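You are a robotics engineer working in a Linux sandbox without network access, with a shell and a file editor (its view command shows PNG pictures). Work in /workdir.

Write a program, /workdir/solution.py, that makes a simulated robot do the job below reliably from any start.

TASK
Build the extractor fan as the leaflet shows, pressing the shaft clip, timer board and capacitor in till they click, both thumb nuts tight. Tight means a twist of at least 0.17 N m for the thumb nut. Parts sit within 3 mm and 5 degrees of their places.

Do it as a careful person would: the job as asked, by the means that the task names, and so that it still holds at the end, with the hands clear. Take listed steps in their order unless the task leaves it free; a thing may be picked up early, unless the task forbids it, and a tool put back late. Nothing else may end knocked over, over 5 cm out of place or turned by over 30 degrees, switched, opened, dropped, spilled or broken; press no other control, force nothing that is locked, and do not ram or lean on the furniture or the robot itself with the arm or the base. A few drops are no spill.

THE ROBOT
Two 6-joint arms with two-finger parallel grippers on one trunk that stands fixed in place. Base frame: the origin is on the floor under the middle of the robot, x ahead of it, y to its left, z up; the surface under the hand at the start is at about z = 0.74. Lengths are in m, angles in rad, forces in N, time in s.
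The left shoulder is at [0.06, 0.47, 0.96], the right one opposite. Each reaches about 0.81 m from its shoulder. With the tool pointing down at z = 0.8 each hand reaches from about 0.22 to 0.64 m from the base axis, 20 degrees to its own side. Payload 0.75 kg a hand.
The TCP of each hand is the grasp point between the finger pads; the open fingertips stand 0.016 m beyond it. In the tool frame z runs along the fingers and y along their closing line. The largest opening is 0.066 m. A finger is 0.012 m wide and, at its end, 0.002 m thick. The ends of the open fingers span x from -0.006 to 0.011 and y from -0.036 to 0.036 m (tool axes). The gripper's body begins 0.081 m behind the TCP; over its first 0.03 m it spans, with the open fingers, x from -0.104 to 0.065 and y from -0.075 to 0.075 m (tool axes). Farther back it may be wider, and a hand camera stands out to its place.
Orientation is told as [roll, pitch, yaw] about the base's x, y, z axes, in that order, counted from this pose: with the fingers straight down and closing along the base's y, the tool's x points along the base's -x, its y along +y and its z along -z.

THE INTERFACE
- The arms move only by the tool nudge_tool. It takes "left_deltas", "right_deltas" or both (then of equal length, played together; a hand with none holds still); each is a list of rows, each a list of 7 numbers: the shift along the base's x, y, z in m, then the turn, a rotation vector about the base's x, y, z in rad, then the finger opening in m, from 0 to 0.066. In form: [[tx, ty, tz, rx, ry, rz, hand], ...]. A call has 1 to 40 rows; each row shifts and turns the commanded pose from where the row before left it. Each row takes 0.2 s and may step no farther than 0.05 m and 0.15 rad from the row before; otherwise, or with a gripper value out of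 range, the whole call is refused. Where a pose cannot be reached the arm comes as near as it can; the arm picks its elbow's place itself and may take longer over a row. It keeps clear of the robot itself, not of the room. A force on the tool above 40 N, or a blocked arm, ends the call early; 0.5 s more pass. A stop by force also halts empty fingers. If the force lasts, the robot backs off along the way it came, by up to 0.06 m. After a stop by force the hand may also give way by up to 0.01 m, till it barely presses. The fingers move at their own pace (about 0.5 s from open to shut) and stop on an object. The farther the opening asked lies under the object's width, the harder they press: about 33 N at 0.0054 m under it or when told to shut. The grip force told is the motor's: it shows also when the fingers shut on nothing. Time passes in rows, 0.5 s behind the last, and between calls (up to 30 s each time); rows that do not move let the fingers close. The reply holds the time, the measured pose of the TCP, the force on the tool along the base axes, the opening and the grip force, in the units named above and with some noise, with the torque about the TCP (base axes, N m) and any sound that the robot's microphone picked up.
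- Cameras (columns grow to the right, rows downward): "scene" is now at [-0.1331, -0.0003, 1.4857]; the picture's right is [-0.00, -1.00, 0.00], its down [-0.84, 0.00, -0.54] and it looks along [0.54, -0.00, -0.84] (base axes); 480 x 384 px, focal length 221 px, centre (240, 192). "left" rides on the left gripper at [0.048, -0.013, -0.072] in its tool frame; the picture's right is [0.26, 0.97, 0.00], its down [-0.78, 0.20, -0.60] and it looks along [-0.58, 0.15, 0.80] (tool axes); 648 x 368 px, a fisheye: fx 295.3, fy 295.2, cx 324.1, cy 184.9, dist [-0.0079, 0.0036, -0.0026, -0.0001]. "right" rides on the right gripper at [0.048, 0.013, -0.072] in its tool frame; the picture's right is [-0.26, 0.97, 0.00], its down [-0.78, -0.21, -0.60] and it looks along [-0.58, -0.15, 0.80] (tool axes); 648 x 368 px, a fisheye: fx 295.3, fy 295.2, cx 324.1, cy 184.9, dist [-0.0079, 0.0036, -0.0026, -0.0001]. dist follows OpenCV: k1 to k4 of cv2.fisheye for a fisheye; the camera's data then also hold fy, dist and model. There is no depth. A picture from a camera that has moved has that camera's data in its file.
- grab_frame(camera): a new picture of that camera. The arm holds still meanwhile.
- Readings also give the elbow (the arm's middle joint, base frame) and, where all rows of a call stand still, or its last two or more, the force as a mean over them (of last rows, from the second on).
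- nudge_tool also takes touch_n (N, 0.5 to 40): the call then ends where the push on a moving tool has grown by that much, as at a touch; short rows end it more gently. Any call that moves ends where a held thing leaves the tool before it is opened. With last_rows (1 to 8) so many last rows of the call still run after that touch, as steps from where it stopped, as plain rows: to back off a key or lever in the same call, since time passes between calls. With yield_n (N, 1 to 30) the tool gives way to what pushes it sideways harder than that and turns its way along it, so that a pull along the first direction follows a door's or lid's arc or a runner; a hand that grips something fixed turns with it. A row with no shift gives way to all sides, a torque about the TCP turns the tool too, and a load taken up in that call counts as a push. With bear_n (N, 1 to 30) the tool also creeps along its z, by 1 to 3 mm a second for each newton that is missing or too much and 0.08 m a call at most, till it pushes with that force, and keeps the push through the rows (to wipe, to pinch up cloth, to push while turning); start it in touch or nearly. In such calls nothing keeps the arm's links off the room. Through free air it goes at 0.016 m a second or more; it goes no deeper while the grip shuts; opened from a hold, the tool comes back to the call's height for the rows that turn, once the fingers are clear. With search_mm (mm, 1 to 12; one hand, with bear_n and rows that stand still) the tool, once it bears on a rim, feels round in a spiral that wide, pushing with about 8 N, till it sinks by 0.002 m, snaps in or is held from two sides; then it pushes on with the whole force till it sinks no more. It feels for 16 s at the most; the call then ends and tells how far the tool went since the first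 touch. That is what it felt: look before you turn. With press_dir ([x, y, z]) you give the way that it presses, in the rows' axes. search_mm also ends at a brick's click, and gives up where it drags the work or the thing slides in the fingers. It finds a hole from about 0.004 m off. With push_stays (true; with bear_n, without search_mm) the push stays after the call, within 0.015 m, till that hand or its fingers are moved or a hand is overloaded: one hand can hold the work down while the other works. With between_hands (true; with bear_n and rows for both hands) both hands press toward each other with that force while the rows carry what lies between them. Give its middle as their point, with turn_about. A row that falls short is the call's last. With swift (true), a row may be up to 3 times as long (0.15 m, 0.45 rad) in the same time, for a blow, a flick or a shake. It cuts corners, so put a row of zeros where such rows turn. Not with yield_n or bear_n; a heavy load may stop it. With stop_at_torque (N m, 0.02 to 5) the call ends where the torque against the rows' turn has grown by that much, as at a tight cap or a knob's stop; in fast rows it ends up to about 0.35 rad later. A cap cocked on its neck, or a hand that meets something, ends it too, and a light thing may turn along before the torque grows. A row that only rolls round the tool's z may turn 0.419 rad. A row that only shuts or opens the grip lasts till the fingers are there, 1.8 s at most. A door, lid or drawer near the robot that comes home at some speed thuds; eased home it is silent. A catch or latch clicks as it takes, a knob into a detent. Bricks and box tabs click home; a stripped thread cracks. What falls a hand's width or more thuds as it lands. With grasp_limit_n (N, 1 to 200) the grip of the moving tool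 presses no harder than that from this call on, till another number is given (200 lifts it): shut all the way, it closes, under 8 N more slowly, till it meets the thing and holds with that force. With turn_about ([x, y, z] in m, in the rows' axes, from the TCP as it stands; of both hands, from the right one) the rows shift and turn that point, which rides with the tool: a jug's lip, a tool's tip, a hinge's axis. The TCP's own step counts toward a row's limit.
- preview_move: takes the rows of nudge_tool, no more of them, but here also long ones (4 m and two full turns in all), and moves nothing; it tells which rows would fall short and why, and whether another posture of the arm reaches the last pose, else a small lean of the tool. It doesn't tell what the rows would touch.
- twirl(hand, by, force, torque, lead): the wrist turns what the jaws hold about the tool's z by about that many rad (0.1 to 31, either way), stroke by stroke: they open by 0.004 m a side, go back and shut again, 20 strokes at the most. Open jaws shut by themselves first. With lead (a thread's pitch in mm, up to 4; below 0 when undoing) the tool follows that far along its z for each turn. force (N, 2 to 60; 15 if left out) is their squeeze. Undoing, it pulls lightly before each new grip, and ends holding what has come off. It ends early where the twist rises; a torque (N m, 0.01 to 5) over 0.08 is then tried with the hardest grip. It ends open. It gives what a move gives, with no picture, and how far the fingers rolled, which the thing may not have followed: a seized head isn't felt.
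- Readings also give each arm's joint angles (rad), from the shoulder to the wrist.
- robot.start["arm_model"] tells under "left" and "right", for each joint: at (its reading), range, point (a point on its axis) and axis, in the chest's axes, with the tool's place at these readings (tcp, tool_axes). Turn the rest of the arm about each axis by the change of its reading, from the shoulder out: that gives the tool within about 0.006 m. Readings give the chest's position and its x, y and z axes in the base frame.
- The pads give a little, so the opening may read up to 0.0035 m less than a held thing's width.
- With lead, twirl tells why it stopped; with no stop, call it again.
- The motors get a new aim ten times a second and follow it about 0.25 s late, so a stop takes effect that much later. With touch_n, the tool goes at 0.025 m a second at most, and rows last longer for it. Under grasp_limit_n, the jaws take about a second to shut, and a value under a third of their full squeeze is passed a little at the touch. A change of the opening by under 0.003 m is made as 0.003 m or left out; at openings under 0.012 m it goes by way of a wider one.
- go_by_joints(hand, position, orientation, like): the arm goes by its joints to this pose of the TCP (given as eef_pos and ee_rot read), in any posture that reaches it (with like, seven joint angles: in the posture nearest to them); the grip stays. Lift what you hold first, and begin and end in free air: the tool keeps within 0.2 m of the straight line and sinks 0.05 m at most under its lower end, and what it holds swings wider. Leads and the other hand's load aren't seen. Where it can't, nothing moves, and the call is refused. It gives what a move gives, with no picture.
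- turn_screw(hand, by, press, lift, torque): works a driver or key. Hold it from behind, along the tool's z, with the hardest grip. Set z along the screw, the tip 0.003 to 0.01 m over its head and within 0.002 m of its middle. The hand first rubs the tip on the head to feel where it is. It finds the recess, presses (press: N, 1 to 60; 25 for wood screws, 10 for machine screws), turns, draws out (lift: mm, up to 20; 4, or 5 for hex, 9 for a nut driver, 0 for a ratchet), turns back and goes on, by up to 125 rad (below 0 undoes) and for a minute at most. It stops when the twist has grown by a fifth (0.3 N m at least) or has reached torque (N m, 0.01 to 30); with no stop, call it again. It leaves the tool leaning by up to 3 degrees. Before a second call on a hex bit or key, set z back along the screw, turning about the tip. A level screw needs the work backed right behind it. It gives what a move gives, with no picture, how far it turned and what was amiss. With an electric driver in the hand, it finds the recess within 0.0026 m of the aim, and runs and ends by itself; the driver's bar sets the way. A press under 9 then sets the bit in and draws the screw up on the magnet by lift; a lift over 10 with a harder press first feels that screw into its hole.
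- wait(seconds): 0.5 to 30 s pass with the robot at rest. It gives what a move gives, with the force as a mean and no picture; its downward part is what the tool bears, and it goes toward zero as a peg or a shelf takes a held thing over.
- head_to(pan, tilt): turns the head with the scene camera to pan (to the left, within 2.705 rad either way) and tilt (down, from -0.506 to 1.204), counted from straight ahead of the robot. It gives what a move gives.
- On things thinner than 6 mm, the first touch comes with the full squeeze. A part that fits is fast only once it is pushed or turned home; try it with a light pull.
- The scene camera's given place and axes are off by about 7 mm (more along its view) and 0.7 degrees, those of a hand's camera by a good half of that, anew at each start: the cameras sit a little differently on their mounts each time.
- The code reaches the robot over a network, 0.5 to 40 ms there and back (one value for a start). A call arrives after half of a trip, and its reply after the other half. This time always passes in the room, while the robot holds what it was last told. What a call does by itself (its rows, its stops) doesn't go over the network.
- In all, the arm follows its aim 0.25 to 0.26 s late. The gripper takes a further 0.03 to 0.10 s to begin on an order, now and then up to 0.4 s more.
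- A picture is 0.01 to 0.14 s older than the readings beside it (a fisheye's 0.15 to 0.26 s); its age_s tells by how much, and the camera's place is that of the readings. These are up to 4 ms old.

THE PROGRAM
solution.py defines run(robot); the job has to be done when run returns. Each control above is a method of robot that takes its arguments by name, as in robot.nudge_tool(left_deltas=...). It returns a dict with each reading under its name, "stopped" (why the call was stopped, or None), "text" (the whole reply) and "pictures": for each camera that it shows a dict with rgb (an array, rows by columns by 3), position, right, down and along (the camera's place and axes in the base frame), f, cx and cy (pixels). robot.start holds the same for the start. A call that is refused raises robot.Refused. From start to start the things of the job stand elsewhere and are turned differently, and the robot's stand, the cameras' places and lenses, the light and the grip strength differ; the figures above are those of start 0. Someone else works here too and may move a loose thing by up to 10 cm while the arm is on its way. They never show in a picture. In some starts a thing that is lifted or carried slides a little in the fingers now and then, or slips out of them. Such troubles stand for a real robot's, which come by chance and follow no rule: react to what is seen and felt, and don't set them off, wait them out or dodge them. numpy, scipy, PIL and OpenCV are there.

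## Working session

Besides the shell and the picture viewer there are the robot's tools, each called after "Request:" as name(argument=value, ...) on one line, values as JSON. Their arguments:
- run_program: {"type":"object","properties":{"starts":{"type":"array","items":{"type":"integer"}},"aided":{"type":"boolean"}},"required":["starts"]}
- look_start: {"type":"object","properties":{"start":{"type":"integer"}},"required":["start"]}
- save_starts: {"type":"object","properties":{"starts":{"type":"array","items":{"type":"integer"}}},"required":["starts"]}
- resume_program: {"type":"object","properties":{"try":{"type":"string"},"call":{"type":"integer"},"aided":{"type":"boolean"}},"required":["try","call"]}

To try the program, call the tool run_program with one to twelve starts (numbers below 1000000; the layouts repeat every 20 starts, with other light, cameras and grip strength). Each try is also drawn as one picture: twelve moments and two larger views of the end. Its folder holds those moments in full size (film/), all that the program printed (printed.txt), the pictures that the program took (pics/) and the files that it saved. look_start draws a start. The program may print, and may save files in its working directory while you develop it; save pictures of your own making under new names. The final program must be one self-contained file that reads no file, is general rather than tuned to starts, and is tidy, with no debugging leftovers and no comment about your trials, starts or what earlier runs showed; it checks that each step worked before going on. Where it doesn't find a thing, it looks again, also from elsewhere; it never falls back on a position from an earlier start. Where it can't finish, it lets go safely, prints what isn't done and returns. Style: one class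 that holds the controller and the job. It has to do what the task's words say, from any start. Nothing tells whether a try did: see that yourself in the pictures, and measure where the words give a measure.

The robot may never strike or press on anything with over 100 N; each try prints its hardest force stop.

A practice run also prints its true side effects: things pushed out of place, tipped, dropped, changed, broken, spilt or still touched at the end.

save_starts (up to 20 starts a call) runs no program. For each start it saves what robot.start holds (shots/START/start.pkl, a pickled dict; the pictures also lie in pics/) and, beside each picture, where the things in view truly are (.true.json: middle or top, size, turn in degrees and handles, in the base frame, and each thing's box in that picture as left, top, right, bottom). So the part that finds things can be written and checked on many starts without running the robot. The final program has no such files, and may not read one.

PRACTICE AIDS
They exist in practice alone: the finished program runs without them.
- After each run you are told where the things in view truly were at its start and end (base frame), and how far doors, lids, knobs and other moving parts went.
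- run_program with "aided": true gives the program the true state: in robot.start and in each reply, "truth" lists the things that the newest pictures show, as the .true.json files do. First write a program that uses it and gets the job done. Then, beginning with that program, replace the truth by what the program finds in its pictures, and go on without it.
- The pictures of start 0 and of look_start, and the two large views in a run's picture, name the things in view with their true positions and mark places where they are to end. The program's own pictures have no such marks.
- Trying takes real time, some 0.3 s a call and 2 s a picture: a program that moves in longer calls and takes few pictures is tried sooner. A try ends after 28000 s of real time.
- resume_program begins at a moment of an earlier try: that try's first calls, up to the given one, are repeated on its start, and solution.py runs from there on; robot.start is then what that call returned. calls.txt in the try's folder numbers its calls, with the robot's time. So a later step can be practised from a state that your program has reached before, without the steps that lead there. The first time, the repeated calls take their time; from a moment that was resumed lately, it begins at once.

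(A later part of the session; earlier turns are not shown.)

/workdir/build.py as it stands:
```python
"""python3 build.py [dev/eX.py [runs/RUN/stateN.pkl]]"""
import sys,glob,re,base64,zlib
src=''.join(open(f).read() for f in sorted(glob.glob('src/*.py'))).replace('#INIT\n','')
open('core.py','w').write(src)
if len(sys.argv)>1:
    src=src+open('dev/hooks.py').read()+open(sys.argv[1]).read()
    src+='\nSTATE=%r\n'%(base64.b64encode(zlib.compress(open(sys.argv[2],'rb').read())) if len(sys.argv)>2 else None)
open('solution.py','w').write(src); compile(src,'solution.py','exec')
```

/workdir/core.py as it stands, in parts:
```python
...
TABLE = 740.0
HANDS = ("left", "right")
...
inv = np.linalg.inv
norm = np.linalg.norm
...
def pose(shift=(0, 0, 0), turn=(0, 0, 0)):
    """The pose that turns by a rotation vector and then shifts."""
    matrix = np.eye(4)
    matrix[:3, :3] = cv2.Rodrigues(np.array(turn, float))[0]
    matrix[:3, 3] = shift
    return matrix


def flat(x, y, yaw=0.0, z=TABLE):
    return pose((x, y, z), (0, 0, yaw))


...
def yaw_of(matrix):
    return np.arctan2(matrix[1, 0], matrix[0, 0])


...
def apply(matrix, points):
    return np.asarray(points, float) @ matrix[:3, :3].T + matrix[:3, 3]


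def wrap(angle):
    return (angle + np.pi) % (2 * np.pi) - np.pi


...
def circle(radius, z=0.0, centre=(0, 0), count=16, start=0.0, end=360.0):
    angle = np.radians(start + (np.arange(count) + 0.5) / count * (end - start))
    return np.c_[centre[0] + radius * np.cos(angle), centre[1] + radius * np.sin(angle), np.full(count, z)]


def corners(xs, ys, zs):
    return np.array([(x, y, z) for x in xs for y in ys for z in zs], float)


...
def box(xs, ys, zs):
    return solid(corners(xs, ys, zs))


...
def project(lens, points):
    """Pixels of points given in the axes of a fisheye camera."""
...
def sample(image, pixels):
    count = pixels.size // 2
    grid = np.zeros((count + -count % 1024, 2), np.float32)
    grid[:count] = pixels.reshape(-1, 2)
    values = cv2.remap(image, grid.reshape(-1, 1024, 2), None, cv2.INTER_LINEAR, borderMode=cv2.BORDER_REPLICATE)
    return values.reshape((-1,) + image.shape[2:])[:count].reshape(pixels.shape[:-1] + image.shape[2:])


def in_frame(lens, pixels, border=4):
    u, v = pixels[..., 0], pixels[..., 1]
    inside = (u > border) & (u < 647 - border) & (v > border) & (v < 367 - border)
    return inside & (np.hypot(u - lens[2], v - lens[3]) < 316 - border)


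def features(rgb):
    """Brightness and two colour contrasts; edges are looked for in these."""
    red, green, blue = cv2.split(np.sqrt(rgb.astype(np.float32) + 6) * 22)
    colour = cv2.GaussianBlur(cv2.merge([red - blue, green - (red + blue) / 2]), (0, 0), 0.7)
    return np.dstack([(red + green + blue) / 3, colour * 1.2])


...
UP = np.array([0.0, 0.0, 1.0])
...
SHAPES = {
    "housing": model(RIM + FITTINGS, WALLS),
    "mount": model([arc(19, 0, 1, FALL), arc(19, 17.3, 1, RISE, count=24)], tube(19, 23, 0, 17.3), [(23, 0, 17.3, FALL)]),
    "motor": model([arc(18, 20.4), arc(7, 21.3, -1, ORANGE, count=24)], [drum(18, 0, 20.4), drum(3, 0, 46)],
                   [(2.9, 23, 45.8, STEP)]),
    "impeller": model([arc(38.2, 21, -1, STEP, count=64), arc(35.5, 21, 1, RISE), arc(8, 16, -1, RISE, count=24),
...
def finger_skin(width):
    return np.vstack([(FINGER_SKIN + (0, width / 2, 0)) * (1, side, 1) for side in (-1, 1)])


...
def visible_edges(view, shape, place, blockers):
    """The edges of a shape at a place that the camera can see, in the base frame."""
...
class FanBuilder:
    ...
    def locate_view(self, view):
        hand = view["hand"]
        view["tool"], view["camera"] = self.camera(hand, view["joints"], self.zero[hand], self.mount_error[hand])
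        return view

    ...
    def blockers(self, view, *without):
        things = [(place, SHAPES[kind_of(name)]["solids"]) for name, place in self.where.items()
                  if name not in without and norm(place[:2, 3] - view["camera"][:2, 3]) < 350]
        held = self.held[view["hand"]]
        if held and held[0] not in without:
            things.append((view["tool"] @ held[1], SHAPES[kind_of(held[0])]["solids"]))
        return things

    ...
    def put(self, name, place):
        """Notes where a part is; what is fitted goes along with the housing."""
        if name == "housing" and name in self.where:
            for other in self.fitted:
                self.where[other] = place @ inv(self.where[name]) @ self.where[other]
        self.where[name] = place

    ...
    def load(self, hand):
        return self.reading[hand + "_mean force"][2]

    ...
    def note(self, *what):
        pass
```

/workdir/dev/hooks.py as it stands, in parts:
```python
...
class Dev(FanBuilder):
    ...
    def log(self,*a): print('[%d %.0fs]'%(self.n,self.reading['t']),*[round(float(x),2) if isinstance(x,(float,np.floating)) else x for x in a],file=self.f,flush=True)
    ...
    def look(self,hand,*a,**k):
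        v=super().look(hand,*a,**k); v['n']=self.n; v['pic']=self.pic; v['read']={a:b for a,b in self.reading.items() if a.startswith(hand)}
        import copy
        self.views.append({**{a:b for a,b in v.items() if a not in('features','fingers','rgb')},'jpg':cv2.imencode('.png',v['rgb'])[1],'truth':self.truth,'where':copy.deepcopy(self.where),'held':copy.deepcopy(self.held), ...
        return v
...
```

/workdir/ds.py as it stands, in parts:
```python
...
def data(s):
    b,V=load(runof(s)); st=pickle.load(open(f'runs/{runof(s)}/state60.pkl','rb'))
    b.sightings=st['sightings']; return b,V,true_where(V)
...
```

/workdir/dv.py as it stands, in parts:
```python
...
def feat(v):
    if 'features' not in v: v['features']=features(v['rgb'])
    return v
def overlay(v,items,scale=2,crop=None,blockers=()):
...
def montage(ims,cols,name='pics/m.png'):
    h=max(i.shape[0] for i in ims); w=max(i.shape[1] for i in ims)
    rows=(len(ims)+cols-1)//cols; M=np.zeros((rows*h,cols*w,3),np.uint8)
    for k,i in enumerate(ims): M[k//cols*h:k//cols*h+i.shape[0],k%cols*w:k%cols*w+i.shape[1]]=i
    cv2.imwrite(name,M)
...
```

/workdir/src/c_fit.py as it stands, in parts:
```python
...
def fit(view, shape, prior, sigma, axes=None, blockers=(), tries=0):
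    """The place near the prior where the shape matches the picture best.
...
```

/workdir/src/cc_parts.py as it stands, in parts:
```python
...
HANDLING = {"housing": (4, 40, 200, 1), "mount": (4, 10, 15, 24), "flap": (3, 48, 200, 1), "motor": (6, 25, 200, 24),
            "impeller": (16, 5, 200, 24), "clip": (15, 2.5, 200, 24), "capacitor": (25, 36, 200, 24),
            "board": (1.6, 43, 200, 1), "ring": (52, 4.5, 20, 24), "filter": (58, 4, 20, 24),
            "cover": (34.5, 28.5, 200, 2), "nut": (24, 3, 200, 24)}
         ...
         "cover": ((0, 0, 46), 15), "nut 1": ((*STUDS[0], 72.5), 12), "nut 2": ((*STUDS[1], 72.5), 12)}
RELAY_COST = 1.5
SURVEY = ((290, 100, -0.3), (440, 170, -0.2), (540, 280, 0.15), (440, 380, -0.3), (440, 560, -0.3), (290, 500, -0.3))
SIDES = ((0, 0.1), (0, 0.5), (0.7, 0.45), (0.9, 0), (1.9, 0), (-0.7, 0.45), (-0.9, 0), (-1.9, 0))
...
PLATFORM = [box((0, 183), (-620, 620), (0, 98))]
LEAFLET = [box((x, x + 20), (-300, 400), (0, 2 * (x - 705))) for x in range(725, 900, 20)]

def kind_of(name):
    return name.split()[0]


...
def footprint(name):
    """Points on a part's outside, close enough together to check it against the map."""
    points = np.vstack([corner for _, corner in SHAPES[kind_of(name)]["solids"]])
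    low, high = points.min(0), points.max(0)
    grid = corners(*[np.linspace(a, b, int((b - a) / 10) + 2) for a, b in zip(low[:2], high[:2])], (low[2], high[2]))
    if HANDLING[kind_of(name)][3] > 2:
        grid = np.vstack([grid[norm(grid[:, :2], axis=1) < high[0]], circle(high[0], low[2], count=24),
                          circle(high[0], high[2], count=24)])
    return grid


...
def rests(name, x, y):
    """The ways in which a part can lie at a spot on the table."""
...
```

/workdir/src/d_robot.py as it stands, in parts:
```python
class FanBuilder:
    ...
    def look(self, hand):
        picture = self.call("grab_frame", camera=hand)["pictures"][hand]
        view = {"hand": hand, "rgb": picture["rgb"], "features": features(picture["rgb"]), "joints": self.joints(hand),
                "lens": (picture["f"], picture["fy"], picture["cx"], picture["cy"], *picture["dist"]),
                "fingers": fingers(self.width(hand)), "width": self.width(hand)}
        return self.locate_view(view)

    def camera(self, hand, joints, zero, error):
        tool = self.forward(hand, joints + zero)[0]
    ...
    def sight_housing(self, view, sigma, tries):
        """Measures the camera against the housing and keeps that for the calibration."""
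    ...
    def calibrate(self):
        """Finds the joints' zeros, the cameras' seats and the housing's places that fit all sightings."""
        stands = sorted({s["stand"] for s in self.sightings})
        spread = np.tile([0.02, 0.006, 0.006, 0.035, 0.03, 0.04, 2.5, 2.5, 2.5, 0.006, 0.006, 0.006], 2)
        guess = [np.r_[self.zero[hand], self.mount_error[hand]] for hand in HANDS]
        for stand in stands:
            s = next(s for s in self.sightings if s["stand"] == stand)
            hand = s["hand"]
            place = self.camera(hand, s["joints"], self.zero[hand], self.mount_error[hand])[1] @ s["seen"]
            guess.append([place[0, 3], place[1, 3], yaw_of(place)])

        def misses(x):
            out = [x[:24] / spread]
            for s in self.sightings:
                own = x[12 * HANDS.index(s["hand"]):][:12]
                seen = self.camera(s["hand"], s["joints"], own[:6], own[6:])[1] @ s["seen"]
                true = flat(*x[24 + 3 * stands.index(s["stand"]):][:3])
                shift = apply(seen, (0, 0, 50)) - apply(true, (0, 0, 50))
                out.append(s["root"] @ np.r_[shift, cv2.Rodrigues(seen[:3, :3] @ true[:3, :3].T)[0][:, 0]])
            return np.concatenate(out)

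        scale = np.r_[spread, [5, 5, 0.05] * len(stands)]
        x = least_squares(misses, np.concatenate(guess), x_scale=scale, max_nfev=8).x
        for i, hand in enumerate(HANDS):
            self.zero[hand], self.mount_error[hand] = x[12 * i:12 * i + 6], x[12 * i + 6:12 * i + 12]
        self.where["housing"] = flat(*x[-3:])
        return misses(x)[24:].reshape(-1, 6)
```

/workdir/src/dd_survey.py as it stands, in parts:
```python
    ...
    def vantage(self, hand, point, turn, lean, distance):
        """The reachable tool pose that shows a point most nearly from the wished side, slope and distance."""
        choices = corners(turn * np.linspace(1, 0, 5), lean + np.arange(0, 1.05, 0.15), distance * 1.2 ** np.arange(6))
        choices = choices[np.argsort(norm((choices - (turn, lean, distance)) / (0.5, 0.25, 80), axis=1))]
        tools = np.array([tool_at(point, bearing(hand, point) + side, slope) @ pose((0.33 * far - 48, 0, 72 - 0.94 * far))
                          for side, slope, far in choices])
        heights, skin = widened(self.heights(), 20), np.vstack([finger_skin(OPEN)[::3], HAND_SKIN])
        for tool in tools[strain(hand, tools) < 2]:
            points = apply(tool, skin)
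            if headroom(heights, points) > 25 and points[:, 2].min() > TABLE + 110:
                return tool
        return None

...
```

```bash
cd /workdir && python3 - <<'EOF'
s=open('src/cc_parts.py').read()
s=s.replace('''LEAFLET = [box((x, x + 20), (-300, 400), (0, 2 * (x - 705))) for x in range(725, 900, 20)]''',
'''LEAFLET = [box((x, x + 20), (-700, 500), (0, 2 * (x - 750))) for x in range(770, 900, 20)]''')
s=s.replace('RELAY_COST = 1.5\n','''# Per part, in the order in which they are looked for: its colour against the table's (warmth, greenness,
# brightness), a radius that it fills, one that it leaves free, and the height at which that holds.
LOOKS = {"housing": ((-0.53, -0.04, 0.4), 70, 125, 30), "cover": ((-0.53, -0.04, 0.6), 72, 122, 22),
         "board": ((-0.5, 0.23, 0), 10, 32, 50), "flap": ((0.35, 0.16, 0.15), 10, 32, 45),
         "ring": ((-0.6, -0.05, 0.3), 50, 57, 3), "impeller": ((-1.2, -0.03, 0.1), 34, 44, 12),
         "filter": ((-0.55, -0.04, 0.5), 25, 33, 12), "capacitor": ((-0.55, -0.05, 0.65), 15, 33, 15),
         "mount": ((-0.4, -0.05, -0.55), 23, 29, 10), "motor": ((-0.45, -0.05, 0.4), 16, 24, 18),
         "clip": ((0.4, -0.42, 0), 6, 12, 7), "nut": ((-0.55, -0.04, 0.6), 10, 17, 10)}
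RELAY_COST = 1.5
''')
open('src/cc_parts.py','w').write(s)
s=open('src/c_fit.py').read().rstrip('\n')+'''


# ---------------------------------------------------------------- searching pictures by colour

def silhouette(view, points):
    """The pixels that the hull of these points covers."""
    mask = np.zeros(view["rgb"].shape[:2], np.uint8)
    pixels = project(view["lens"], apply(inv(view["camera"]), points))
    return cv2.fillConvexPoly(mask, cv2.convexHull(np.round(pixels).astype(np.int32)), 1) > 0


def tints(view):
    """Warmth, greenness and brightness of each pixel against the table's, and which pixels show the room."""
    red, green, blue = cv2.split(np.log(cv2.GaussianBlur(view["rgb"].astype(np.float32), (0, 0), 0.8) + 8))
    colours = np.dstack([red - blue, green - (red + blue) / 2, (red + green + blue) / 3])
    shown = in_frame(view["lens"], np.dstack(np.mgrid[:368, :648][::-1]), 6)
    for half in np.split(finger_skin(view["width"]), 2):
        for z in range(16, -70, -8):
            shown &= ~silhouette(view, apply(view["tool"], half[np.abs(half[:, 2] - z + 4) < 9] * (1.15, 1, 1)))
    pixels = project(view["lens"], apply(inv(view["camera"]), corners(range(200, 720, 10), range(-400, 650, 10), (TABLE,))))
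    table = sample(colours, pixels[sample(shown.astype(np.float32), pixels) > 0.9])
    return colours - np.median(table[table[:, 0] >= np.median(table[:, 0])], 0), shown


def likely_spots(views, masks, colour, filled, free, height, count=5):
    """The spots on the table where the pictures most look like a patch of this colour and size."""
    step = 6 if filled > 60 else 2
    grid = corners(range(100, 900, step), range(-620, 860, step), (TABLE + height,)).reshape(800 // step + (800 % step > 0), -1, 3)
    radius = norm(np.mgrid[-free - 12:free + 13:step, -free - 12:free + 13:step], axis=0)
    kernels = [(radius <= filled).astype(np.float32), ((radius >= free) & (radius <= free + 12)).astype(np.float32)]
    like, seen = np.zeros((2,) + grid.shape[:2], np.float32)
    for view, mask in zip(views, masks):
        local = apply(inv(view["camera"]), grid)
        near = (local[..., 2] > 0) & (norm(local, axis=2) < 1.7 * (view["camera"][2, 3] - TABLE))
        likeness = np.exp(-(((view["tints"] - colour) / (0.33, 0.13, 0.8)) ** 2).sum(2)) * mask
        values = sample(np.dstack([likeness, mask]).astype(np.float32), project(view["lens"], local[near]))
        like[near] += values[:, 0]
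        seen[near] += values[:, 1]
    inside, around = (cv2.filter2D(like, -1, k) / (cv2.filter2D(seen, -1, k) + 0.2 * k.sum()) for k in kernels)
    merit = (inside - around) * (grid[..., 0] > 190) * (grid[..., 0] < 790)
    spots = []
    while len(spots) < count and merit.max() > 0.06:
        spot = grid.reshape(-1, 3)[merit.argmax()]
        spots.append((spot, merit.max()))
        merit[norm(grid - spot, axis=2) < max(filled, 20)] = 0
    return spots

'''
open('src/c_fit.py','w').write(s)
s=open('src/dd_survey.py').read()+'''
    def detect(self, views, name, slack=1.0):
        """Searches the pictures for a part, leaving out what is known; gives its place or None."""
        kind, masks = kind_of(name), []
        for view in views:
            if "tints" not in view:
                view["tints"], view["shown"] = tints(view)
            masks.append(view["shown"].copy())
            for other, place in self.where.items():
                if other not in (name, "holder") and {name, other} != {"flap", "board"}:
                    masks[-1] &= ~silhouette(view, apply(place, footprint(other)))
        best, best_merit = None, 0.0
        for spot, contrast in likely_spots(views, masks, *LOOKS[kind]):
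            if contrast < best_merit / 2:
                break
            patch = spot + np.vstack([circle(LOOKS[kind][1]), circle(LOOKS[kind][1] / 2)])
            worth = [sample(mask.astype(np.float32), project(v["lens"], apply(inv(v["camera"]), patch))).mean()
                     - norm(spot - v["camera"][:3, 3]) / 1200 for v, mask in zip(views, masks)]
            chosen = [views[i] for i in np.argsort(worth)[::-1][:2] if worth[i] > max(max(worth) - 0.25, 0)]
            if not chosen:
                continue
            sigma = np.array([6 + LOOKS[kind][1] / 12] * 2 + [1, 0.5, 0.5, 0]) * slack + (0, 0, 0, 0, 0, 12)
            fits = [self.match(chosen[0], name, place, sigma) for place in stances(name, *spot[:2])]
            fits = [max(fits, key=lambda f: f["found"] * f["match"])]
            fits += [self.match(view, name, fits[0]["place"], sigma * (0.6, 0.6, 1, 1, 1, 0.2)) for view in chosen[1:]]
            match = np.mean([f["match"] for f in fits])
            self.note("candidate", name, spot[:2], contrast, [round(float(f["match"]), 2) for f in fits])
            if fits[0]["match"] > 0.4 and match > 0.35 and match * contrast > best_merit:
                best, best_merit = fits[0]["place"], match * contrast
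        return best

    def match(self, view, name, place, sigma, tries=600):
        axes = pose(apply(place, footprint(name).mean(0)))
        return fit(view, SHAPES[kind_of(name)], place, np.array(sigma, float), axes, self.blockers(view, name), tries)
'''
open('src/dd_survey.py','w').write(s)
s=open('src/cc_parts.py').read()+'''

def stances(name, x, y):
    """The ways in which a part may be found at a spot."""
    if name in ("flap", "board"):
        return [flat(x, y, yaw, TABLE + 10) for yaw in np.arange(6 if name == "flap" else 12) * np.pi / 6]
    return rests(name, x, y)[:7]if name == "capacitor" else rests(name, x, y)
'''
s=s.replace('''    if HANDLING[kind_of(name)][3] > 2:''','''    if name != "holder" and HANDLING[kind_of(name)][3] > 2:''')
open('src/cc_parts.py','w').write(s)
EOF
python3 build.py; cat > t25.py <<'EOF'
from ds import *
import time
for s in eval(sys.argv[1]):
    b,V,W=data(s); t=time.time(); out=[]; log=[]
    b.note=lambda *a: log.append(a)
    V=[feat(b.locate_view(v)) for v in V[:12]]
    for n in list(LOOKS)[:-1]+['nut 1','nut 2']:
        log.clear(); p=b.detect(V,n)
        if p is None: out.append(f'{n} MISSING {log}'); continue
        b.where[n]=p
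        c=footprint(n).mean(0)
        ref=min([W[k] for k in W if kind_of(k)==kind_of(n)],key=lambda T:norm(apply(T,c)-apply(p,c)))
        e=norm(apply(ref,c)-apply(p,c)); ax=2 if n=='capacitor' else 0
        a=np.degrees(np.arccos(np.clip(ref[:3,ax]@p[:3,ax],-1,1)))
        if n in('cover','flap','capacitor'): a=min(a,180-a)
        if HANDLING[kind_of(n)][3]>2 and n!='capacitor': a=0
        m=sorted([(round(float(l[3]*np.mean(l[4])),2),round(float(l[3]),2),l[4]) for l in log])[::-1]
        if e>16 or a>6 or (len(m)>1 and m[1][0]>m[0][0]*0.6 and n!='nut 1') or m[0][0]<0.15: out.append(f'{n} e{e:.0f} a{a:.0f} {m[:2]}')
    print(s,'%.0fs'%(time.time()-t),out,flush=True)
EOF
(python3 t25.py "range(10)" > /tmp/a.txt 2>&1 & python3 t25.py "range(10,20)" > /tmp/b.txt 2>&1; wait); cat /tmp/a.txt /tmp/b.txt | cut -c1-420
```

```text
0 34s ['housing e5 a0 [(0.49, 0.62, [0.79, 0.8]), (0.3, 0.73, [0.42, 0.41])]', 'board e14 a178 [(0.15, 0.18, [0.84]), (0.07, 0.09, [0.84, 0.82])]', 'flap e5 a1 [(0.3, 0.35, [0.87, 0.84]), (0.29, 0.34, [0.86, 0.84])]', 'capacitor e2 a0 [(0.66, 0.81, [0.83, 0.81]), (0.43, 0.57, [0.7, 0.81])]']
1 35s ['flap e6 a1 [(0.2, 0.25, [0.81, 0.76]), (0.17, 0.22, [0.84, 0.76])]', "motor MISSING [('candidate', 'motor', array([570.,  -8.]), np.float32(0.5517333), [0.2]), ('candidate', 'motor', array([612., -66.]), np.float32(0.543907), [0.16, 0.11]), ('candidate', 'motor', array([ 758., -500.]), np.float32(0.4553839), [0.21, 0.23]), ('candidate', 'motor', array([754., 236.]), np.float32(0.39039987), [0.23, 0.19]), ('ca
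2 37s ['board e14 a178 [(0.17, 0.23, [0.79, 0.68]), (0.12, 0.16, [0.79, 0.68])]', 'flap e3 a1 [(0.31, 0.38, [0.93, 0.69]), (0.26, 0.27, [0.93])]', 'capacitor e3 a0 [(0.66, 0.82, [0.81, 0.8]), (0.5, 0.62, [0.81, 0.8])]']
3 35s ['board e2 a1 [(0.24, 0.33, [0.71, 0.72]), (0.16, 0.23, [0.71, 0.72])]', 'flap e5 a2 [(0.28, 0.34, [0.74, 0.89]), (0.25, 0.3, [0.8, 0.89])]', 'capacitor e3 a1 [(0.53, 0.66, [0.79, 0.81]), (0.39, 0.49, [0.79])]', "motor MISSING [('candidate', 'motor', array([544., 322.]), np.float32(0.5066235), [0.22, 0.21]), ('candidate', 'motor', array([492., 172.]), np.float32(0.45965898), [0.15, 0.15]), ('candidate', 'motor'
4 36s ['board e12 a177 [(0.18, 0.25, [0.85, 0.6]), (0.13, 0.18, [0.85, 0.6])]', 'flap e6 a2 [(0.24, 0.27, [0.82, 0.94]), (0.21, 0.24, [0.82, 0.94])]', 'capacitor e8 a0 [(0.65, 0.82, [0.8, 0.78]), (0.51, 0.65, [0.79, 0.78])]', "motor MISSING [('candidate', 'motor', array([482.,   6.]), np.float32(0.5321533), [0.19, 0.21]), ('candidate', 'motor', array([464., 436.]), np.float32(0.4924532), [0.17, 0.06]), ('candidate', 
5 37s ['board e14 a179 [(0.19, 0.32, [0.63, 0.59]), (0.13, 0.21, [0.6, 0.59])]', 'flap e2 a2 [(0.22, 0.31, [0.66, 0.79]), (0.16, 0.22, [0.64, 0.81])]', 'capacitor e3 a1 [(0.52, 0.75, [0.74, 0.66]), (0.38, 0.54, [0.75, 0.65])]', "motor MISSING [('candidate', 'motor', array([672., 218.]), np.float32(0.5417507), [0.21, 0.17]), ('candidate', 'motor', array([454., -16.]), np.float32(0.48766977), [0.21, 0.13]), ('candidate
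6 38s ['board e9 a178 [(0.15, 0.21, [0.7, 0.73]), (0.11, 0.15, [0.68, 0.72])]', 'flap e2 a2 [(0.22, 0.26, [0.92, 0.75]), (0.21, 0.26, [0.92, 0.66])]', 'capacitor e4 a0 [(0.61, 0.77, [0.79, 0.79]), (0.45, 0.57, [0.79, 0.79])]']
7 31s ['board e14 a178 [(0.21, 0.25, [0.85, 0.77]), (0.13, 0.17, [0.67, 0.84])]', 'flap e2 a0 [(0.23, 0.27, [0.89, 0.82]), (0.23, 0.26, [0.9, 0.82])]', 'capacitor e1 a0 [(0.67, 0.8, [0.9, 0.77]), (0.5, 0.6, [0.89, 0.77])]']
8 34s ['board e18 a2 [(0.19, 0.27, [0.7]), (0.11, 0.16, [0.69])]', 'flap e19 a1 [(0.26, 0.33, [0.79]), (0.12, 0.24, [0.64, 0.38])]', 'mount e19 a0 [(0.23, 0.39, [0.57, 0.59]), (0.09, 0.16, [0.6, 0.55])]', 'nut 1 e17 a0 [(0.66, 0.74, [0.93, 0.86]), (0.63, 0.7, [0.88, 0.94])]']
9 38s ['flap e7 a1 [(0.3, 0.35, [0.87, 0.83]), (0.21, 0.34, [0.85, 0.43])]', 'capacitor e8 a0 [(0.65, 0.77, [0.85]), (0.48, 0.57, [0.85])]']
10 33s ['board e15 a177 [(0.13, 0.21, [0.69, 0.54]), (0.07, 0.12, [0.42, 0.83])]', 'capacitor e3 a1 [(0.72, 0.84, [0.77, 0.94]), (0.57, 0.66, [0.77, 0.94])]']
11 37s ['board e9 a1 [(0.15, 0.23, [0.52, 0.78]), (0.1, 0.15, [0.52, 0.78])]', 'flap e5 a4 [(0.13, 0.2, [0.53, 0.79]), (0.08, 0.21, [0.54, 0.19])]', 'capacitor e15 a1 [(0.63, 0.77, [0.83, 0.81]), (0.46, 0.57, [0.8, 0.82])]', "motor MISSING [('candidate', 'motor', array([534., 494.]), np.float32(0.5410018), [0.21, 0.16]), ('candidate', 'motor', array([ 756., -232.]), np.float32(0.49171606), [0.22, 0.17]), ('candidate'
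12 39s ['board e13 a176 [(0.13, 0.2, [0.57, 0.74]), (0.05, 0.12, [0.39, 0.52])]', 'flap e3 a2 [(0.28, 0.35, [0.95, 0.67]), (0.2, 0.25, [0.95, 0.68])]', 'capacitor e3 a0 [(0.67, 0.85, [0.79, 0.79]), (0.48, 0.61, [0.79, 0.79])]']
13 38s ['board e2 a3 [(0.14, 0.22, [0.5, 0.75]), (0.06, 0.1, [0.77, 0.44])]', 'flap e5 a2 [(0.3, 0.36, [0.84]), (0.24, 0.29, [0.84])]', "motor MISSING [('candidate', 'motor', array([556., 246.]), np.float32(0.5131389), [0.22, 0.24]), ('candidate', 'motor', array([ 750., -532.]), np.float32(0.435909), [0.22, 0.22]), ('candidate', 'motor', array([768., 312.]), np.float32(0.38404825), [0.2, 0.22]), ('candidate', 'motor'
14 39s ['board e18 a178 [(0.15, 0.22, [0.69, 0.66]), (0.11, 0.16, [0.69, 0.67])]', 'flap e9 a2 [(0.21, 0.29, [0.79, 0.68]), (0.19, 0.26, [0.78, 0.68])]', 'capacitor e8 a1 [(0.66, 0.8, [0.81, 0.85]), (0.52, 0.63, [0.81, 0.85])]']
15 36s ['flap e10 a2 [(0.28, 0.38, [0.78, 0.72]), (0.2, 0.32, [0.71, 0.54])]', 'capacitor e10 a1 [(0.59, 0.67, [0.86, 0.91]), (0.51, 0.57, [0.86, 0.92])]']
16 38s ['board e3 a1 [(0.19, 0.3, [0.6, 0.64]), (0.12, 0.2, [0.57, 0.63])]', 'capacitor e3 a0 [(0.73, 0.82, [0.94, 0.84]), (0.52, 0.6, [0.88, 0.83])]', "motor MISSING [('candidate', 'motor', array([510., 246.]), np.float32(0.541647), [0.21, 0.18]), ('candidate', 'motor', array([556., 154.]), np.float32(0.5277325), [0.22, 0.18]), ('candidate', 'motor', array([742., 202.]), np.float32(0.42114478), [0.17, 0.22]), ('cand
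17 37s ['board e13 a179 [(0.2, 0.28, [0.65, 0.76]), (0.15, 0.22, [0.65, 0.76])]', 'flap e4 a2 [(0.26, 0.33, [0.76, 0.8]), (0.19, 0.26, [0.72, 0.73])]', 'capacitor e3 a0 [(0.6, 0.75, [0.78, 0.83]), (0.47, 0.58, [0.78, 0.83])]']
18 36s ['board e19 a178 [(0.14, 0.2, [0.77, 0.64]), (0.14, 0.19, [0.65, 0.79])]', 'flap e8 a2 [(0.23, 0.28, [0.8, 0.82]), (0.19, 0.26, [0.79, 0.65])]', 'capacitor e6 a1 [(0.65, 0.77, [0.88, 0.81]), (0.65, 0.68, [0.94, 0.97])]']
19 35s ['board e12 a178 [(0.21, 0.33, [0.62, 0.7]), (0.11, 0.18, [0.53, 0.72])]', 'flap e1 a1 [(0.23, 0.31, [0.77, 0.72]), (0.2, 0.28, [0.68, 0.77])]']
```

```bash
cd /workdir
python3 - <<'EOF'
s=open('src/cc_parts.py').read()
s=s.replace('''         "mount": ((-0.4, -0.05, -0.55), 23, 29, 10), "motor": ((-0.45, -0.05, 0.4), 16, 24, 18),
         "clip": ((0.4, -0.42, 0), 6, 12, 7), "nut": ((-0.55, -0.04, 0.6), 10, 17, 10)}
''','''         "mount": ((-0.4, -0.05, -0.55), 23, 29, 10), "clip": ((0.4, -0.42, 0), 6, 12, 7),
         "nut": ((-0.55, -0.04, 0.6), 10, 17, 10), "motor": ((-0.42, -0.05, 0.1), 17, 24, 16)}
PARTS = (*list(LOOKS)[:-2], "nut 1", "nut 2", "motor")
# For parts whose outline is the same both ways round: the half turn, and points on the face that is marked.
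MARKS = {"capacitor": (pose((0, 0, 54), (np.pi, 0, 0)), circle(5, 54, count=8), UP),
         "board": (pose(turn=(0, 0, np.pi)), corners((1,), (-16, -12, -8, 8, 12, 16), (21, 25, 29)), np.array([1.0, 0, 0]))}
''')
s=s.replace('''rests(name, x, y)[:7]if name''','''rests(name, x, y)[:7] if name''').replace('np.arange(6 if name == "flap" else 12)','np.arange(6)')
open('src/cc_parts.py','w').write(s)

s=open('src/c_fit.py').read()
s=s.replace('''def likely_spots(views, masks, colour, filled, free, height, count=5):
    """The spots on the table where the pictures most look like a patch of this colour and size."""
    step = 6 if filled > 60 else 2
    grid = corners(range(100, 900, step), range(-620, 860, step), (TABLE + height,)).reshape(800 // step + (800 % step > 0), -1, 3)
''','''def likeness(colours, colour):
    return np.exp(-(((colours - np.float32(colour)) / np.float32([0.33, 0.13, 0.8])) ** 2).sum(-1))


def likely_spots(views, masks, colour, filled, free, height, count=8):
    """The spots on the table where the pictures most look like a patch of this colour and size."""
    step = 6 if filled > 60 else 3 if filled > 12 else 2
    grid = np.mgrid[100:900:step, -620:860:step, 1:2].transpose(1, 2, 3, 0)[:, :, 0] * (1, 1, TABLE + height)
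''')
s=s.replace('''        local = apply(inv(view["camera"]), grid)
        near = (local[..., 2] > 0) & (norm(local, axis=2) < 1.7 * (view["camera"][2, 3] - TABLE))
        likeness = np.exp(-(((view["tints"] - colour) / (0.33, 0.13, 0.8)) ** 2).sum(2)) * mask
        values = sample(np.dstack([likeness, mask]).astype(np.float32), project(view["lens"], local[near]))
''','''        x, y, z = view["camera"][:3, 3]
        near = np.hypot(grid[:, :1, 0] - x, grid[:1, :, 1] - y) < 1.4 * (z - TABLE)
        values = sample(np.dstack([likeness(view["tints"], colour) * mask, mask]),
                        project(view["lens"], apply(inv(view["camera"]), grid[near])))
''')
open('src/c_fit.py','w').write(s)

s=open('src/d_robot.py').read()
s=s.replace('''        x = least_squares(misses, np.concatenate(guess), x_scale=scale, max_nfev=8).x
''','''        x = least_squares(misses, np.concatenate(guess), x_scale=scale, loss="soft_l1", f_scale=2, max_nfev=15).x
''')
s=s.replace('''        self.where["housing"] = flat(*x[-3:])
        return misses(x)[24:].reshape(-1, 6)
''','''        self.put("housing", flat(*x[-3:]))
        errors = norm(misses(x)[24:].reshape(-1, 6), axis=1)
        if errors.max() > 7 and sum(s["hand"] == self.sightings[errors.argmax()]["hand"] for s in self.sightings) > 4:
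            del self.sightings[errors.argmax()]
            return self.calibrate()
        return errors
''')
s=s.replace('''        return self.locate_view(view)

''','''        view["tints"], view["shown"] = tints(self.locate_view(view))
        return view

''')
open('src/d_robot.py','w').write(s)

s=open('src/dd_survey.py').read()
s=s.replace('''            if "tints" not in view:
                view["tints"], view["shown"] = tints(view)
''','')
s+='''
    def face(self, views, name):
        """Turns a part's place round if its marked face shows on the other side; tells how sure that is."""
        turn, points, normal = MARKS[name]
        evidence = 0.0
        for view in views:
            found = self.match(view, name, self.where[name], (5, 5, 1, 0.5, 0.5, 2))
            for sign, place in ((1, found["place"]), (-1, found["place"] @ turn)):
                sight = apply(inv(place), view["camera"][:3, 3]) - points.mean(0)
                pixels = project(view["lens"], apply(inv(view["camera"]) @ place, points))
                if found["match"] > 0.45 and sight @ normal > 0.3 * norm(sight) \\
                        and sample(view["shown"].astype(np.float32), pixels).min() > 0.5:
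                    plain = likeness(sample(view["tints"], pixels), LOOKS[name][0]).mean()
                    self.note("face", name, sign, plain, sight @ normal / norm(sight))
                    evidence += sign * (0.5 - plain)
        if evidence < 0:
            self.where[name] = self.where[name] @ turn
        return abs(evidence)
'''
open('src/dd_survey.py','w').write(s)
s=open('dev/hooks.py').read()
s=s.replace("('features','fingers','rgb')","('features','fingers','rgb','tints','shown')")
open('dev/hooks.py','w').write(s)
s=open('dv.py').read()
s=s.replace("    if 'features' not in v: v['features']=features(v['rgb'])\n","    if 'features' not in v: v['features']=features(v['rgb']); v['tints'],v['shown']=tints(v)\n")
open('dv.py','w').write(s)
EOF
python3 build.py; cat > t26.py <<'EOF'
from ds import *
import time
for s in eval(sys.argv[1]):
    b,V,W=data(s); t=time.time(); out=[]; log=[]
    b.note=lambda *a: log.append(a)
    b.sightings=[]; b.zero={h:np.zeros(6) for h in HANDS}; b.mount_error={h:np.zeros(6) for h in HANDS}
    V=[feat(b.locate_view(v)) for v in V]; S=V[:12]
    p=b.detect(S[:6],'housing',3)
    if p is None: print(s,'NO HOUSING',log); continue
    b.where['housing']=flat(p[0,3],p[1,3],yaw_of(p)); out.append('first %s %.0f'%((p-W['housing'])[:2,3].round(),np.degrees(wrap(yaw_of(p)-yaw_of(W['housing'])))))
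    out.append(sorted([(round(float(l[3]),2),l[4]) for l in log])[::-1][:2])
    r=''
    for v in V[12:]+S:
        b.locate_view(v); rough=sum(x['hand']==v['hand'] for x in b.sightings)<3
        r+='01'[b.sight_housing(v,(12,12,6,3,3,4) if rough else (3,3,3,1,1,1),3000 if rough else 600)]
    m=b.calibrate(); out.append(f"{r} {len(m)} {m.max():.1f} {(b.where['housing']-W['housing'])[:2,3].round()} {time.time()-t:.0f}s")
    S=[b.locate_view(v) for v in S]
    for n in PARTS[1:]:
        log.clear(); p=b.detect(S,n)
        if p is None: out.append(f'{n} MISSING'); continue
        b.where[n]=p
        if n in MARKS:
            e=b.face(S,n); p=b.where[n]; out.append((n,round(float(e),1),[(l[2],round(float(l[3]),1)) for l in log if l[0]=='face']))
        c=footprint(n).mean(0)
        ref=min([W[k] for k in W if kind_of(k)==kind_of(n)],key=lambda T:norm(apply(T,c)-apply(p,c)))
        e=norm(apply(ref,c)-apply(p,c)); ax=2 if n=='capacitor' else 0
        a=np.degrees(np.arccos(np.clip(ref[:3,ax]@p[:3,ax],-1,1)))
        if n in('cover','flap'): a=min(a,180-a)
        if HANDLING[kind_of(n)][3]>2 and n!='capacitor': a=0
        if e>16 or a>6: out.append(f'{n} e{e:.0f} a{a:.0f}')
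    print(s,'%.0fs'%(time.time()-t),out,flush=True)
    pickle.dump(b.where,open(f'/tmp/where{s}.pkl','wb'))
EOF
(OMP_NUM_THREADS=1 python3 t26.py "range(10)" > /tmp/a.txt 2>&1 & OMP_NUM_THREADS=1 python3 t26.py "range(10,20)" > /tmp/b.txt 2>&1; wait); cat /tmp/a.txt /tmp/b.txt | tr -d "',"| cut -c1-330
```

```text
Still running in the background as job /tmp/bash_jobs.1000/57f482056d8b (pid 4399).
```

```bash
sleep 20; cat /tmp/a.txt /tmp/b.txt | tr -d "',"| cut -c1-330
```

```text
0 53s [first [ 2. -3.] -2 [(0.6 [0.79 0.78]) (0.42 [0.25 0.16])] 1111111111111111111000011100 21 6.1 [4. 1.] 31s (board 0.4 [(-1 0.1)]) (capacitor 1.1 [(1 0.5) (1 0.6) (-1 0.0) (-1 0.0)])]
1 56s [first [ -6. -11.] -2 [(0.6 [0.79 0.91]) (0.53 [0.27])] 1111111111111111110111110000 23 6.7 [-2. -1.] 28s (board 0.5 [(1 0.0)]) (capacitor 0.7 [(-1 0.6) (-1 0.7) (1 0.1)]) motor MISSING]
2 67s [first [ 8. 12.] 1 [(0.66 [0.81]) (0.52 [0.13 0.13])] 1111111111111111111110011000 23 4.0 [ 3. -3.] 37s (board 0.9 [(-1 0.1) (-1 0.1)]) (capacitor 0.7 [(1 0.7) (1 0.5) (-1 0.0)])]
3 55s [first [  0. -22.] -3 [(0.58 [0.81 0.81]) (0.4 [0.3 0.43])] 1111111111111111111100111100 24 6.2 [ 0. -0.] 30s (board 0.9 [(1 0.1) (1 0.1)]) (capacitor 1.1 [(1 0.0) (1 0.0) (-1 0.6)]) motor MISSING]
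4 53s [first [  3. -28.] -3 [(0.64 [0.79 0.81]) (0.47 [0.11 0.03])] 1111111111111111110110010000 21 4.6 [-3.  4.] 25s (board 0.4 [(-1 0.1)]) (capacitor 1.0 [(1 0.0) (1 0.0)]) motor MISSING]
5 62s [first [-13.  10.] 3 [(0.63 [0.17 0.05]) (0.62 [0.87 0.83])] 1111111111111111111110010000 22 4.4 [ 3. -2.] 32s (board 0.5 [(-1 0.0)]) (capacitor 0.4 [(1 0.5) (-1 0.1)]) motor MISSING]
6 59s [first [ 10. -11.] -0 [(0.68 [0.81 0.86]) (0.49 [0.6])] 1111111111111111111100111100 23 4.6 [-4. -2.] 31s (board 0.5 [(-1 0.0)]) (capacitor 0.5 [(1 0.0)])]
7 54s [first [-12.  -5.] -0 [(0.76 [0.75 0.76]) (0.71 [0.35])] 1111111111111111111100011000 22 5.1 [3. 0.] 31s (board 0.4 [(-1 0.1)]) (capacitor 0.5 [(1 0.0)]) motor MISSING]
8 56s [first [ 4. 30.] -1 [(0.58 [0.81 0.77]) (0.43 [0.81])] 1111111111111111110111110000 22 6.5 [10. -5.] 31s (board 0.0 []) (capacitor 1.2 [(1 0.0) (1 0.0) (-1 0.7) (-1 0.5)])]
9 56s [first [ -5. -28.] -2 [(0.63 [0.81]) (0.4 [0.15 0.04])] 1111111111111111111100111100 24 4.6 [0. 6.] 28s (board 1.3 [(1 0.1) (1 0.1) (1 0.0)]) (capacitor 0.0 []) motor MISSING]
10 52s [first [-12.  14.] 1 [(0.6 [0.81 0.82]) (0.52 [0.53])] 1111111111111111111000011000 21 4.7 [ 5. -1.] 31s (board 0.0 []) board e18 a177 (capacitor 0.3 [(-1 0.8)])]
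11 62s [first [ -0. -27.] 1 [(0.59 [0.33]) (0.58 [0.78 0.82])] 1111111111111111111110010000 21 7.0 [-9. 10.] 29s (board 0.5 [(-1 0.0)]) (capacitor 0.4 [(1 0.5) (-1 0.0)]) nut 1 e18 a0 motor MISSING]
12 64s [first [-4. -3.] -3 [(0.63 [0.8]) (0.58 [0.58])] 1111111111111111110101110100 23 3.0 [ 1. -3.] 30s (board 0.5 [(-1 0.0)]) (capacitor 0.5 [(-1 0.0)])]
13 61s [first [ 3. -4.] -3 [(0.63 [0.84]) (0.46 [0.3 0.18])] 1111111111111111111110111000 24 4.5 [ 4. -4.] 33s (board 0.5 [(1 0.0)]) (capacitor 0.0 [])]
14 59s [first [-11.  12.] -3 [(0.66 [0.4]) (0.63 [0.8 0.79])] 1111111111111111010111000000 20 4.2 [ 8. -5.] 29s (board 0.8 [(-1 0.1) (-1 0.1)]) (capacitor 0.9 [(1 0.0) (-1 0.7) (-1 0.8)])]
15 60s [first [-14.   3.] -2 [(0.62 [0.79 0.75]) (0.49 [0.23 0.23])] 1111111111111111111110010000 22 5.7 [ 7. -5.] 30s (board 0.0 []) board e17 a179 (capacitor 0.8 [(-1 0.9) (-1 0.9)])]
16 59s [first [-11. -14.] -1 [(0.6 [0.83]) (0.55 [0.27])] 1111111111111111110101110000 22 5.6 [-3. -2.] 29s (board 0.5 [(1 0.0)]) (capacitor 0.4 [(-1 0.1)]) capacitor e3 a179 motor MISSING]
17 60s [first [-13. -10.] -1 [(0.64 [0.91 0.8]) (0.61 [0.44])] 1111111111111111110100110100 22 4.8 [3. 0.] 30s (board 0.4 [(-1 0.1)]) (capacitor 0.8 [(-1 0.8) (1 0.0)])]
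18 58s [first [  2. -16.] -4 [(0.65 [0.84 0.88]) (0.54 [0.16 0.12])] 1111111111111111111110010100 23 6.0 [4. 4.] 29s (board 0.5 [(-1 0.0)]) (capacitor 0.4 [(1 0.9)])]
19 54s [first [ 1. -7.] -2 [(0.67 [0.56]) (0.63 [0.84])] 1111111111111111110111110000 23 5.5 [1. 2.] 30s (board 0.9 [(-1 0.0) (-1 0.1)]) (capacitor 0.4 [(1 0.1)]) motor MISSING]
```

```bash
cd /workdir && cat > t27.py <<'EOF'
from ds import *
ims=[]
for s in (1,3,4,16):
    b,V,W=data(s); b.where=pickle.load(open(f'/tmp/where{s}.pkl','rb')); S=[feat(b.locate_view(v)) for v in V[:12]]
    b.note=lambda *a: print('  ',*a[1:]) if a[0]=='face' or norm(a[2]-W['motor'][:2,3])<30 else None
    print(s,W['motor'][:2,3],b.detect(S,'motor') is not None)
    for n in('motor','capacitor'):
      for v in sorted(S,key=lambda v:norm(v['camera'][:2,3]+(100,0)-W[n][:2,3]))[:3]:
        f=b.match(v,n,W[n],(6,6,1,.5,.5,3)); ims.append(overlay(v,[(SHAPES[n],f['place'])],3,(200,200)))
        if n=='motor': print('     ',round(f['match'],2),np.median(sample(v['tints'],project(v['lens'],apply(inv(v['camera'])@f['place'],np.vstack([circle(r,16) for r in(4,9,14)])))),0))
montage(ims,6)
EOF
python3 t27.py
```

```text
1 [400. 259.] False
      0.82 [-0.47 -0.05  0.72]
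      0.8 [-0.39 -0.04  0.38]
      0.0 [-0.07 -0.02  0.11]
3 [428. 225.] False
      0.79 [-0.42 -0.04  0.38]
      0.72 [-0.32 -0.02  0.07]
      0.0 [-0.08 -0.03  0.18]
4 [444. 346.] False
      0.71 [-0.45 -0.05  0.68]
      0.0 [-0.08 -0.02  0.08]
      0.0 [-0.53 -0.03 -1.04]
16 [358. 362.] False
      0.63 [-0.53 -0.04 -0.62]
      0.79 [-0.43 -0.05  0.74]
      0.82 [-0.36 -0.04  0.64]
```

View /workdir/pics/m.png

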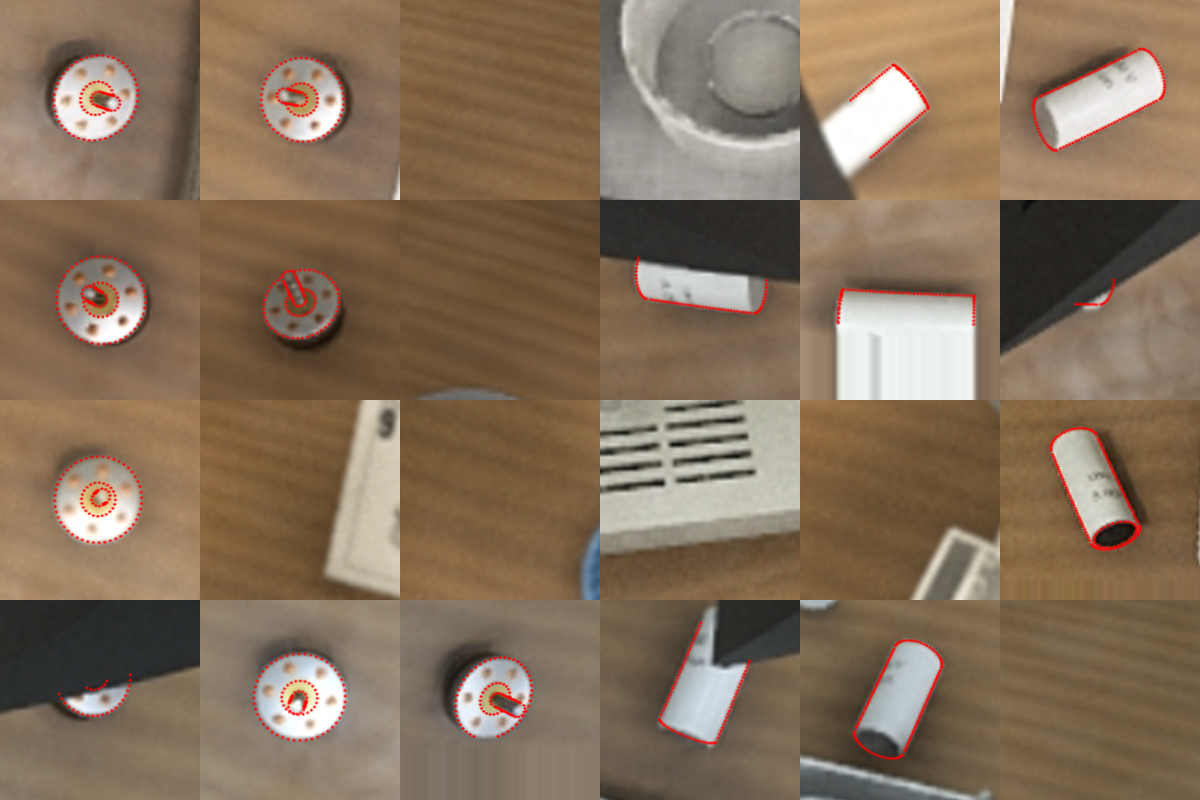

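```bash
cd /workdir && cat > t28.py <<'EOF'
from ds import *
for s in (1,3,4,16):
    b,V,W=data(s); b.where=pickle.load(open(f'/tmp/where{s}.pkl','rb')); S=[feat(b.locate_view(v)) for v in V[:12]]
    b.note=lambda *a: print(a[2].astype(int),'%.2f'%a[3],end=' ')
    print(s,W['motor'][:2,3],b.detect(S,'motor') is not None)
R={1:[],-1:[]}; B={1:[],-1:[]}
for s in range(20):
    b,V,W=data(s); b.where=dict(W)
    for v in V:
        b.locate_view(v)
        for n,D in(('capacitor',R),('board',B)):
          turn,points,normal=MARKS[n]
          if norm(v['camera'][:2,3]-W[n][:2,3])>400: continue
          if len(visible_edges(v,SHAPES[n],W[n],b.blockers(v,n)))<60: continue
          f=b.match(feat(v),n,W[n],(6,6,1,.5,.5,2))
          if f['match']<0.55: continue
          for sign,place in((1,f['place']),(-1,f['place']@turn)):
            sight=apply(inv(place),v['camera'][:3,3])-points.mean(0); px=project(v['lens'],apply(inv(v['camera'])@place,points))
            if sight@normal>0.3*norm(sight) and sample(v['shown'].astype(np.float32),px).min()>0.5:
                t=sample(v['tints'],px); D[sign].append([*np.median(t,0),likeness(t,LOOKS[n][0]).mean()])
for D in(R,B):
  for k in D: print(k,len(D[k]),'\n',np.percentile(D[k],[0,5,50,95,100],axis=0).T if D[k] else '')
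EOF
python3 t28.py
```

```text
[ 760 -500] 0.30 [787 -14] 0.26 [748  49] 0.23 [ 760 -155] 0.23 [430 718] 0.23 1 [400. 259.] False
[496 760] 0.33 [523 763] 0.28 [586 769] 0.28 [544 766] 0.26 [565 769] 0.26 [607 769] 0.26 [475 757] 0.25 [451 760] 0.24 3 [428. 225.] False
[ 787 -620] 0.32 [775 829] 0.31 [ 766 -620] 0.30 [754 -68] 0.30 [ 772 -398] 0.26 [ 760 -521] 0.26 4 [444. 346.] False
[661 817] 0.41 [682 820] 0.33 [640 817] 0.31 [742 202] 0.26 [ 751 -530] 0.26 [703 820] 0.26 [ 760 -407] 0.25 [724 820] 0.23 16 [358. 362.] False
1 22 
 [[-0.42 -0.41 -0.33 -0.18 -0.04]
 [-0.07 -0.06 -0.04 -0.01  0.  ]
 [-1.41 -1.13 -0.99 -0.72 -0.7 ]
 [ 0.    0.    0.01  0.06  0.08]]
-1 59 
 [[-0.55 -0.53 -0.45 -0.34 -0.21]
 [-0.07 -0.06 -0.04 -0.02  0.  ]
 [-0.48 -0.33  0.19  0.44  0.46]
 [ 0.11  0.14  0.61  0.92  0.93]]
1 66 
 [[-0.65 -0.62 -0.58  0.42  0.78]
 [-0.03 -0.02  0.04  0.26  0.29]
 [-1.03 -0.9  -0.69 -0.14  0.05]
 [ 0.    0.01  0.04  0.1   0.14]]
-1 5 
 [[-0.54 -0.53 -0.46 -0.36 -0.35]
 [ 0.35  0.36  0.45  0.56  0.58]
 [-0.88 -0.84 -0.58 -0.51 -0.5 ]
 [ 0.    0.    0.03  0.21  0.24]]
```

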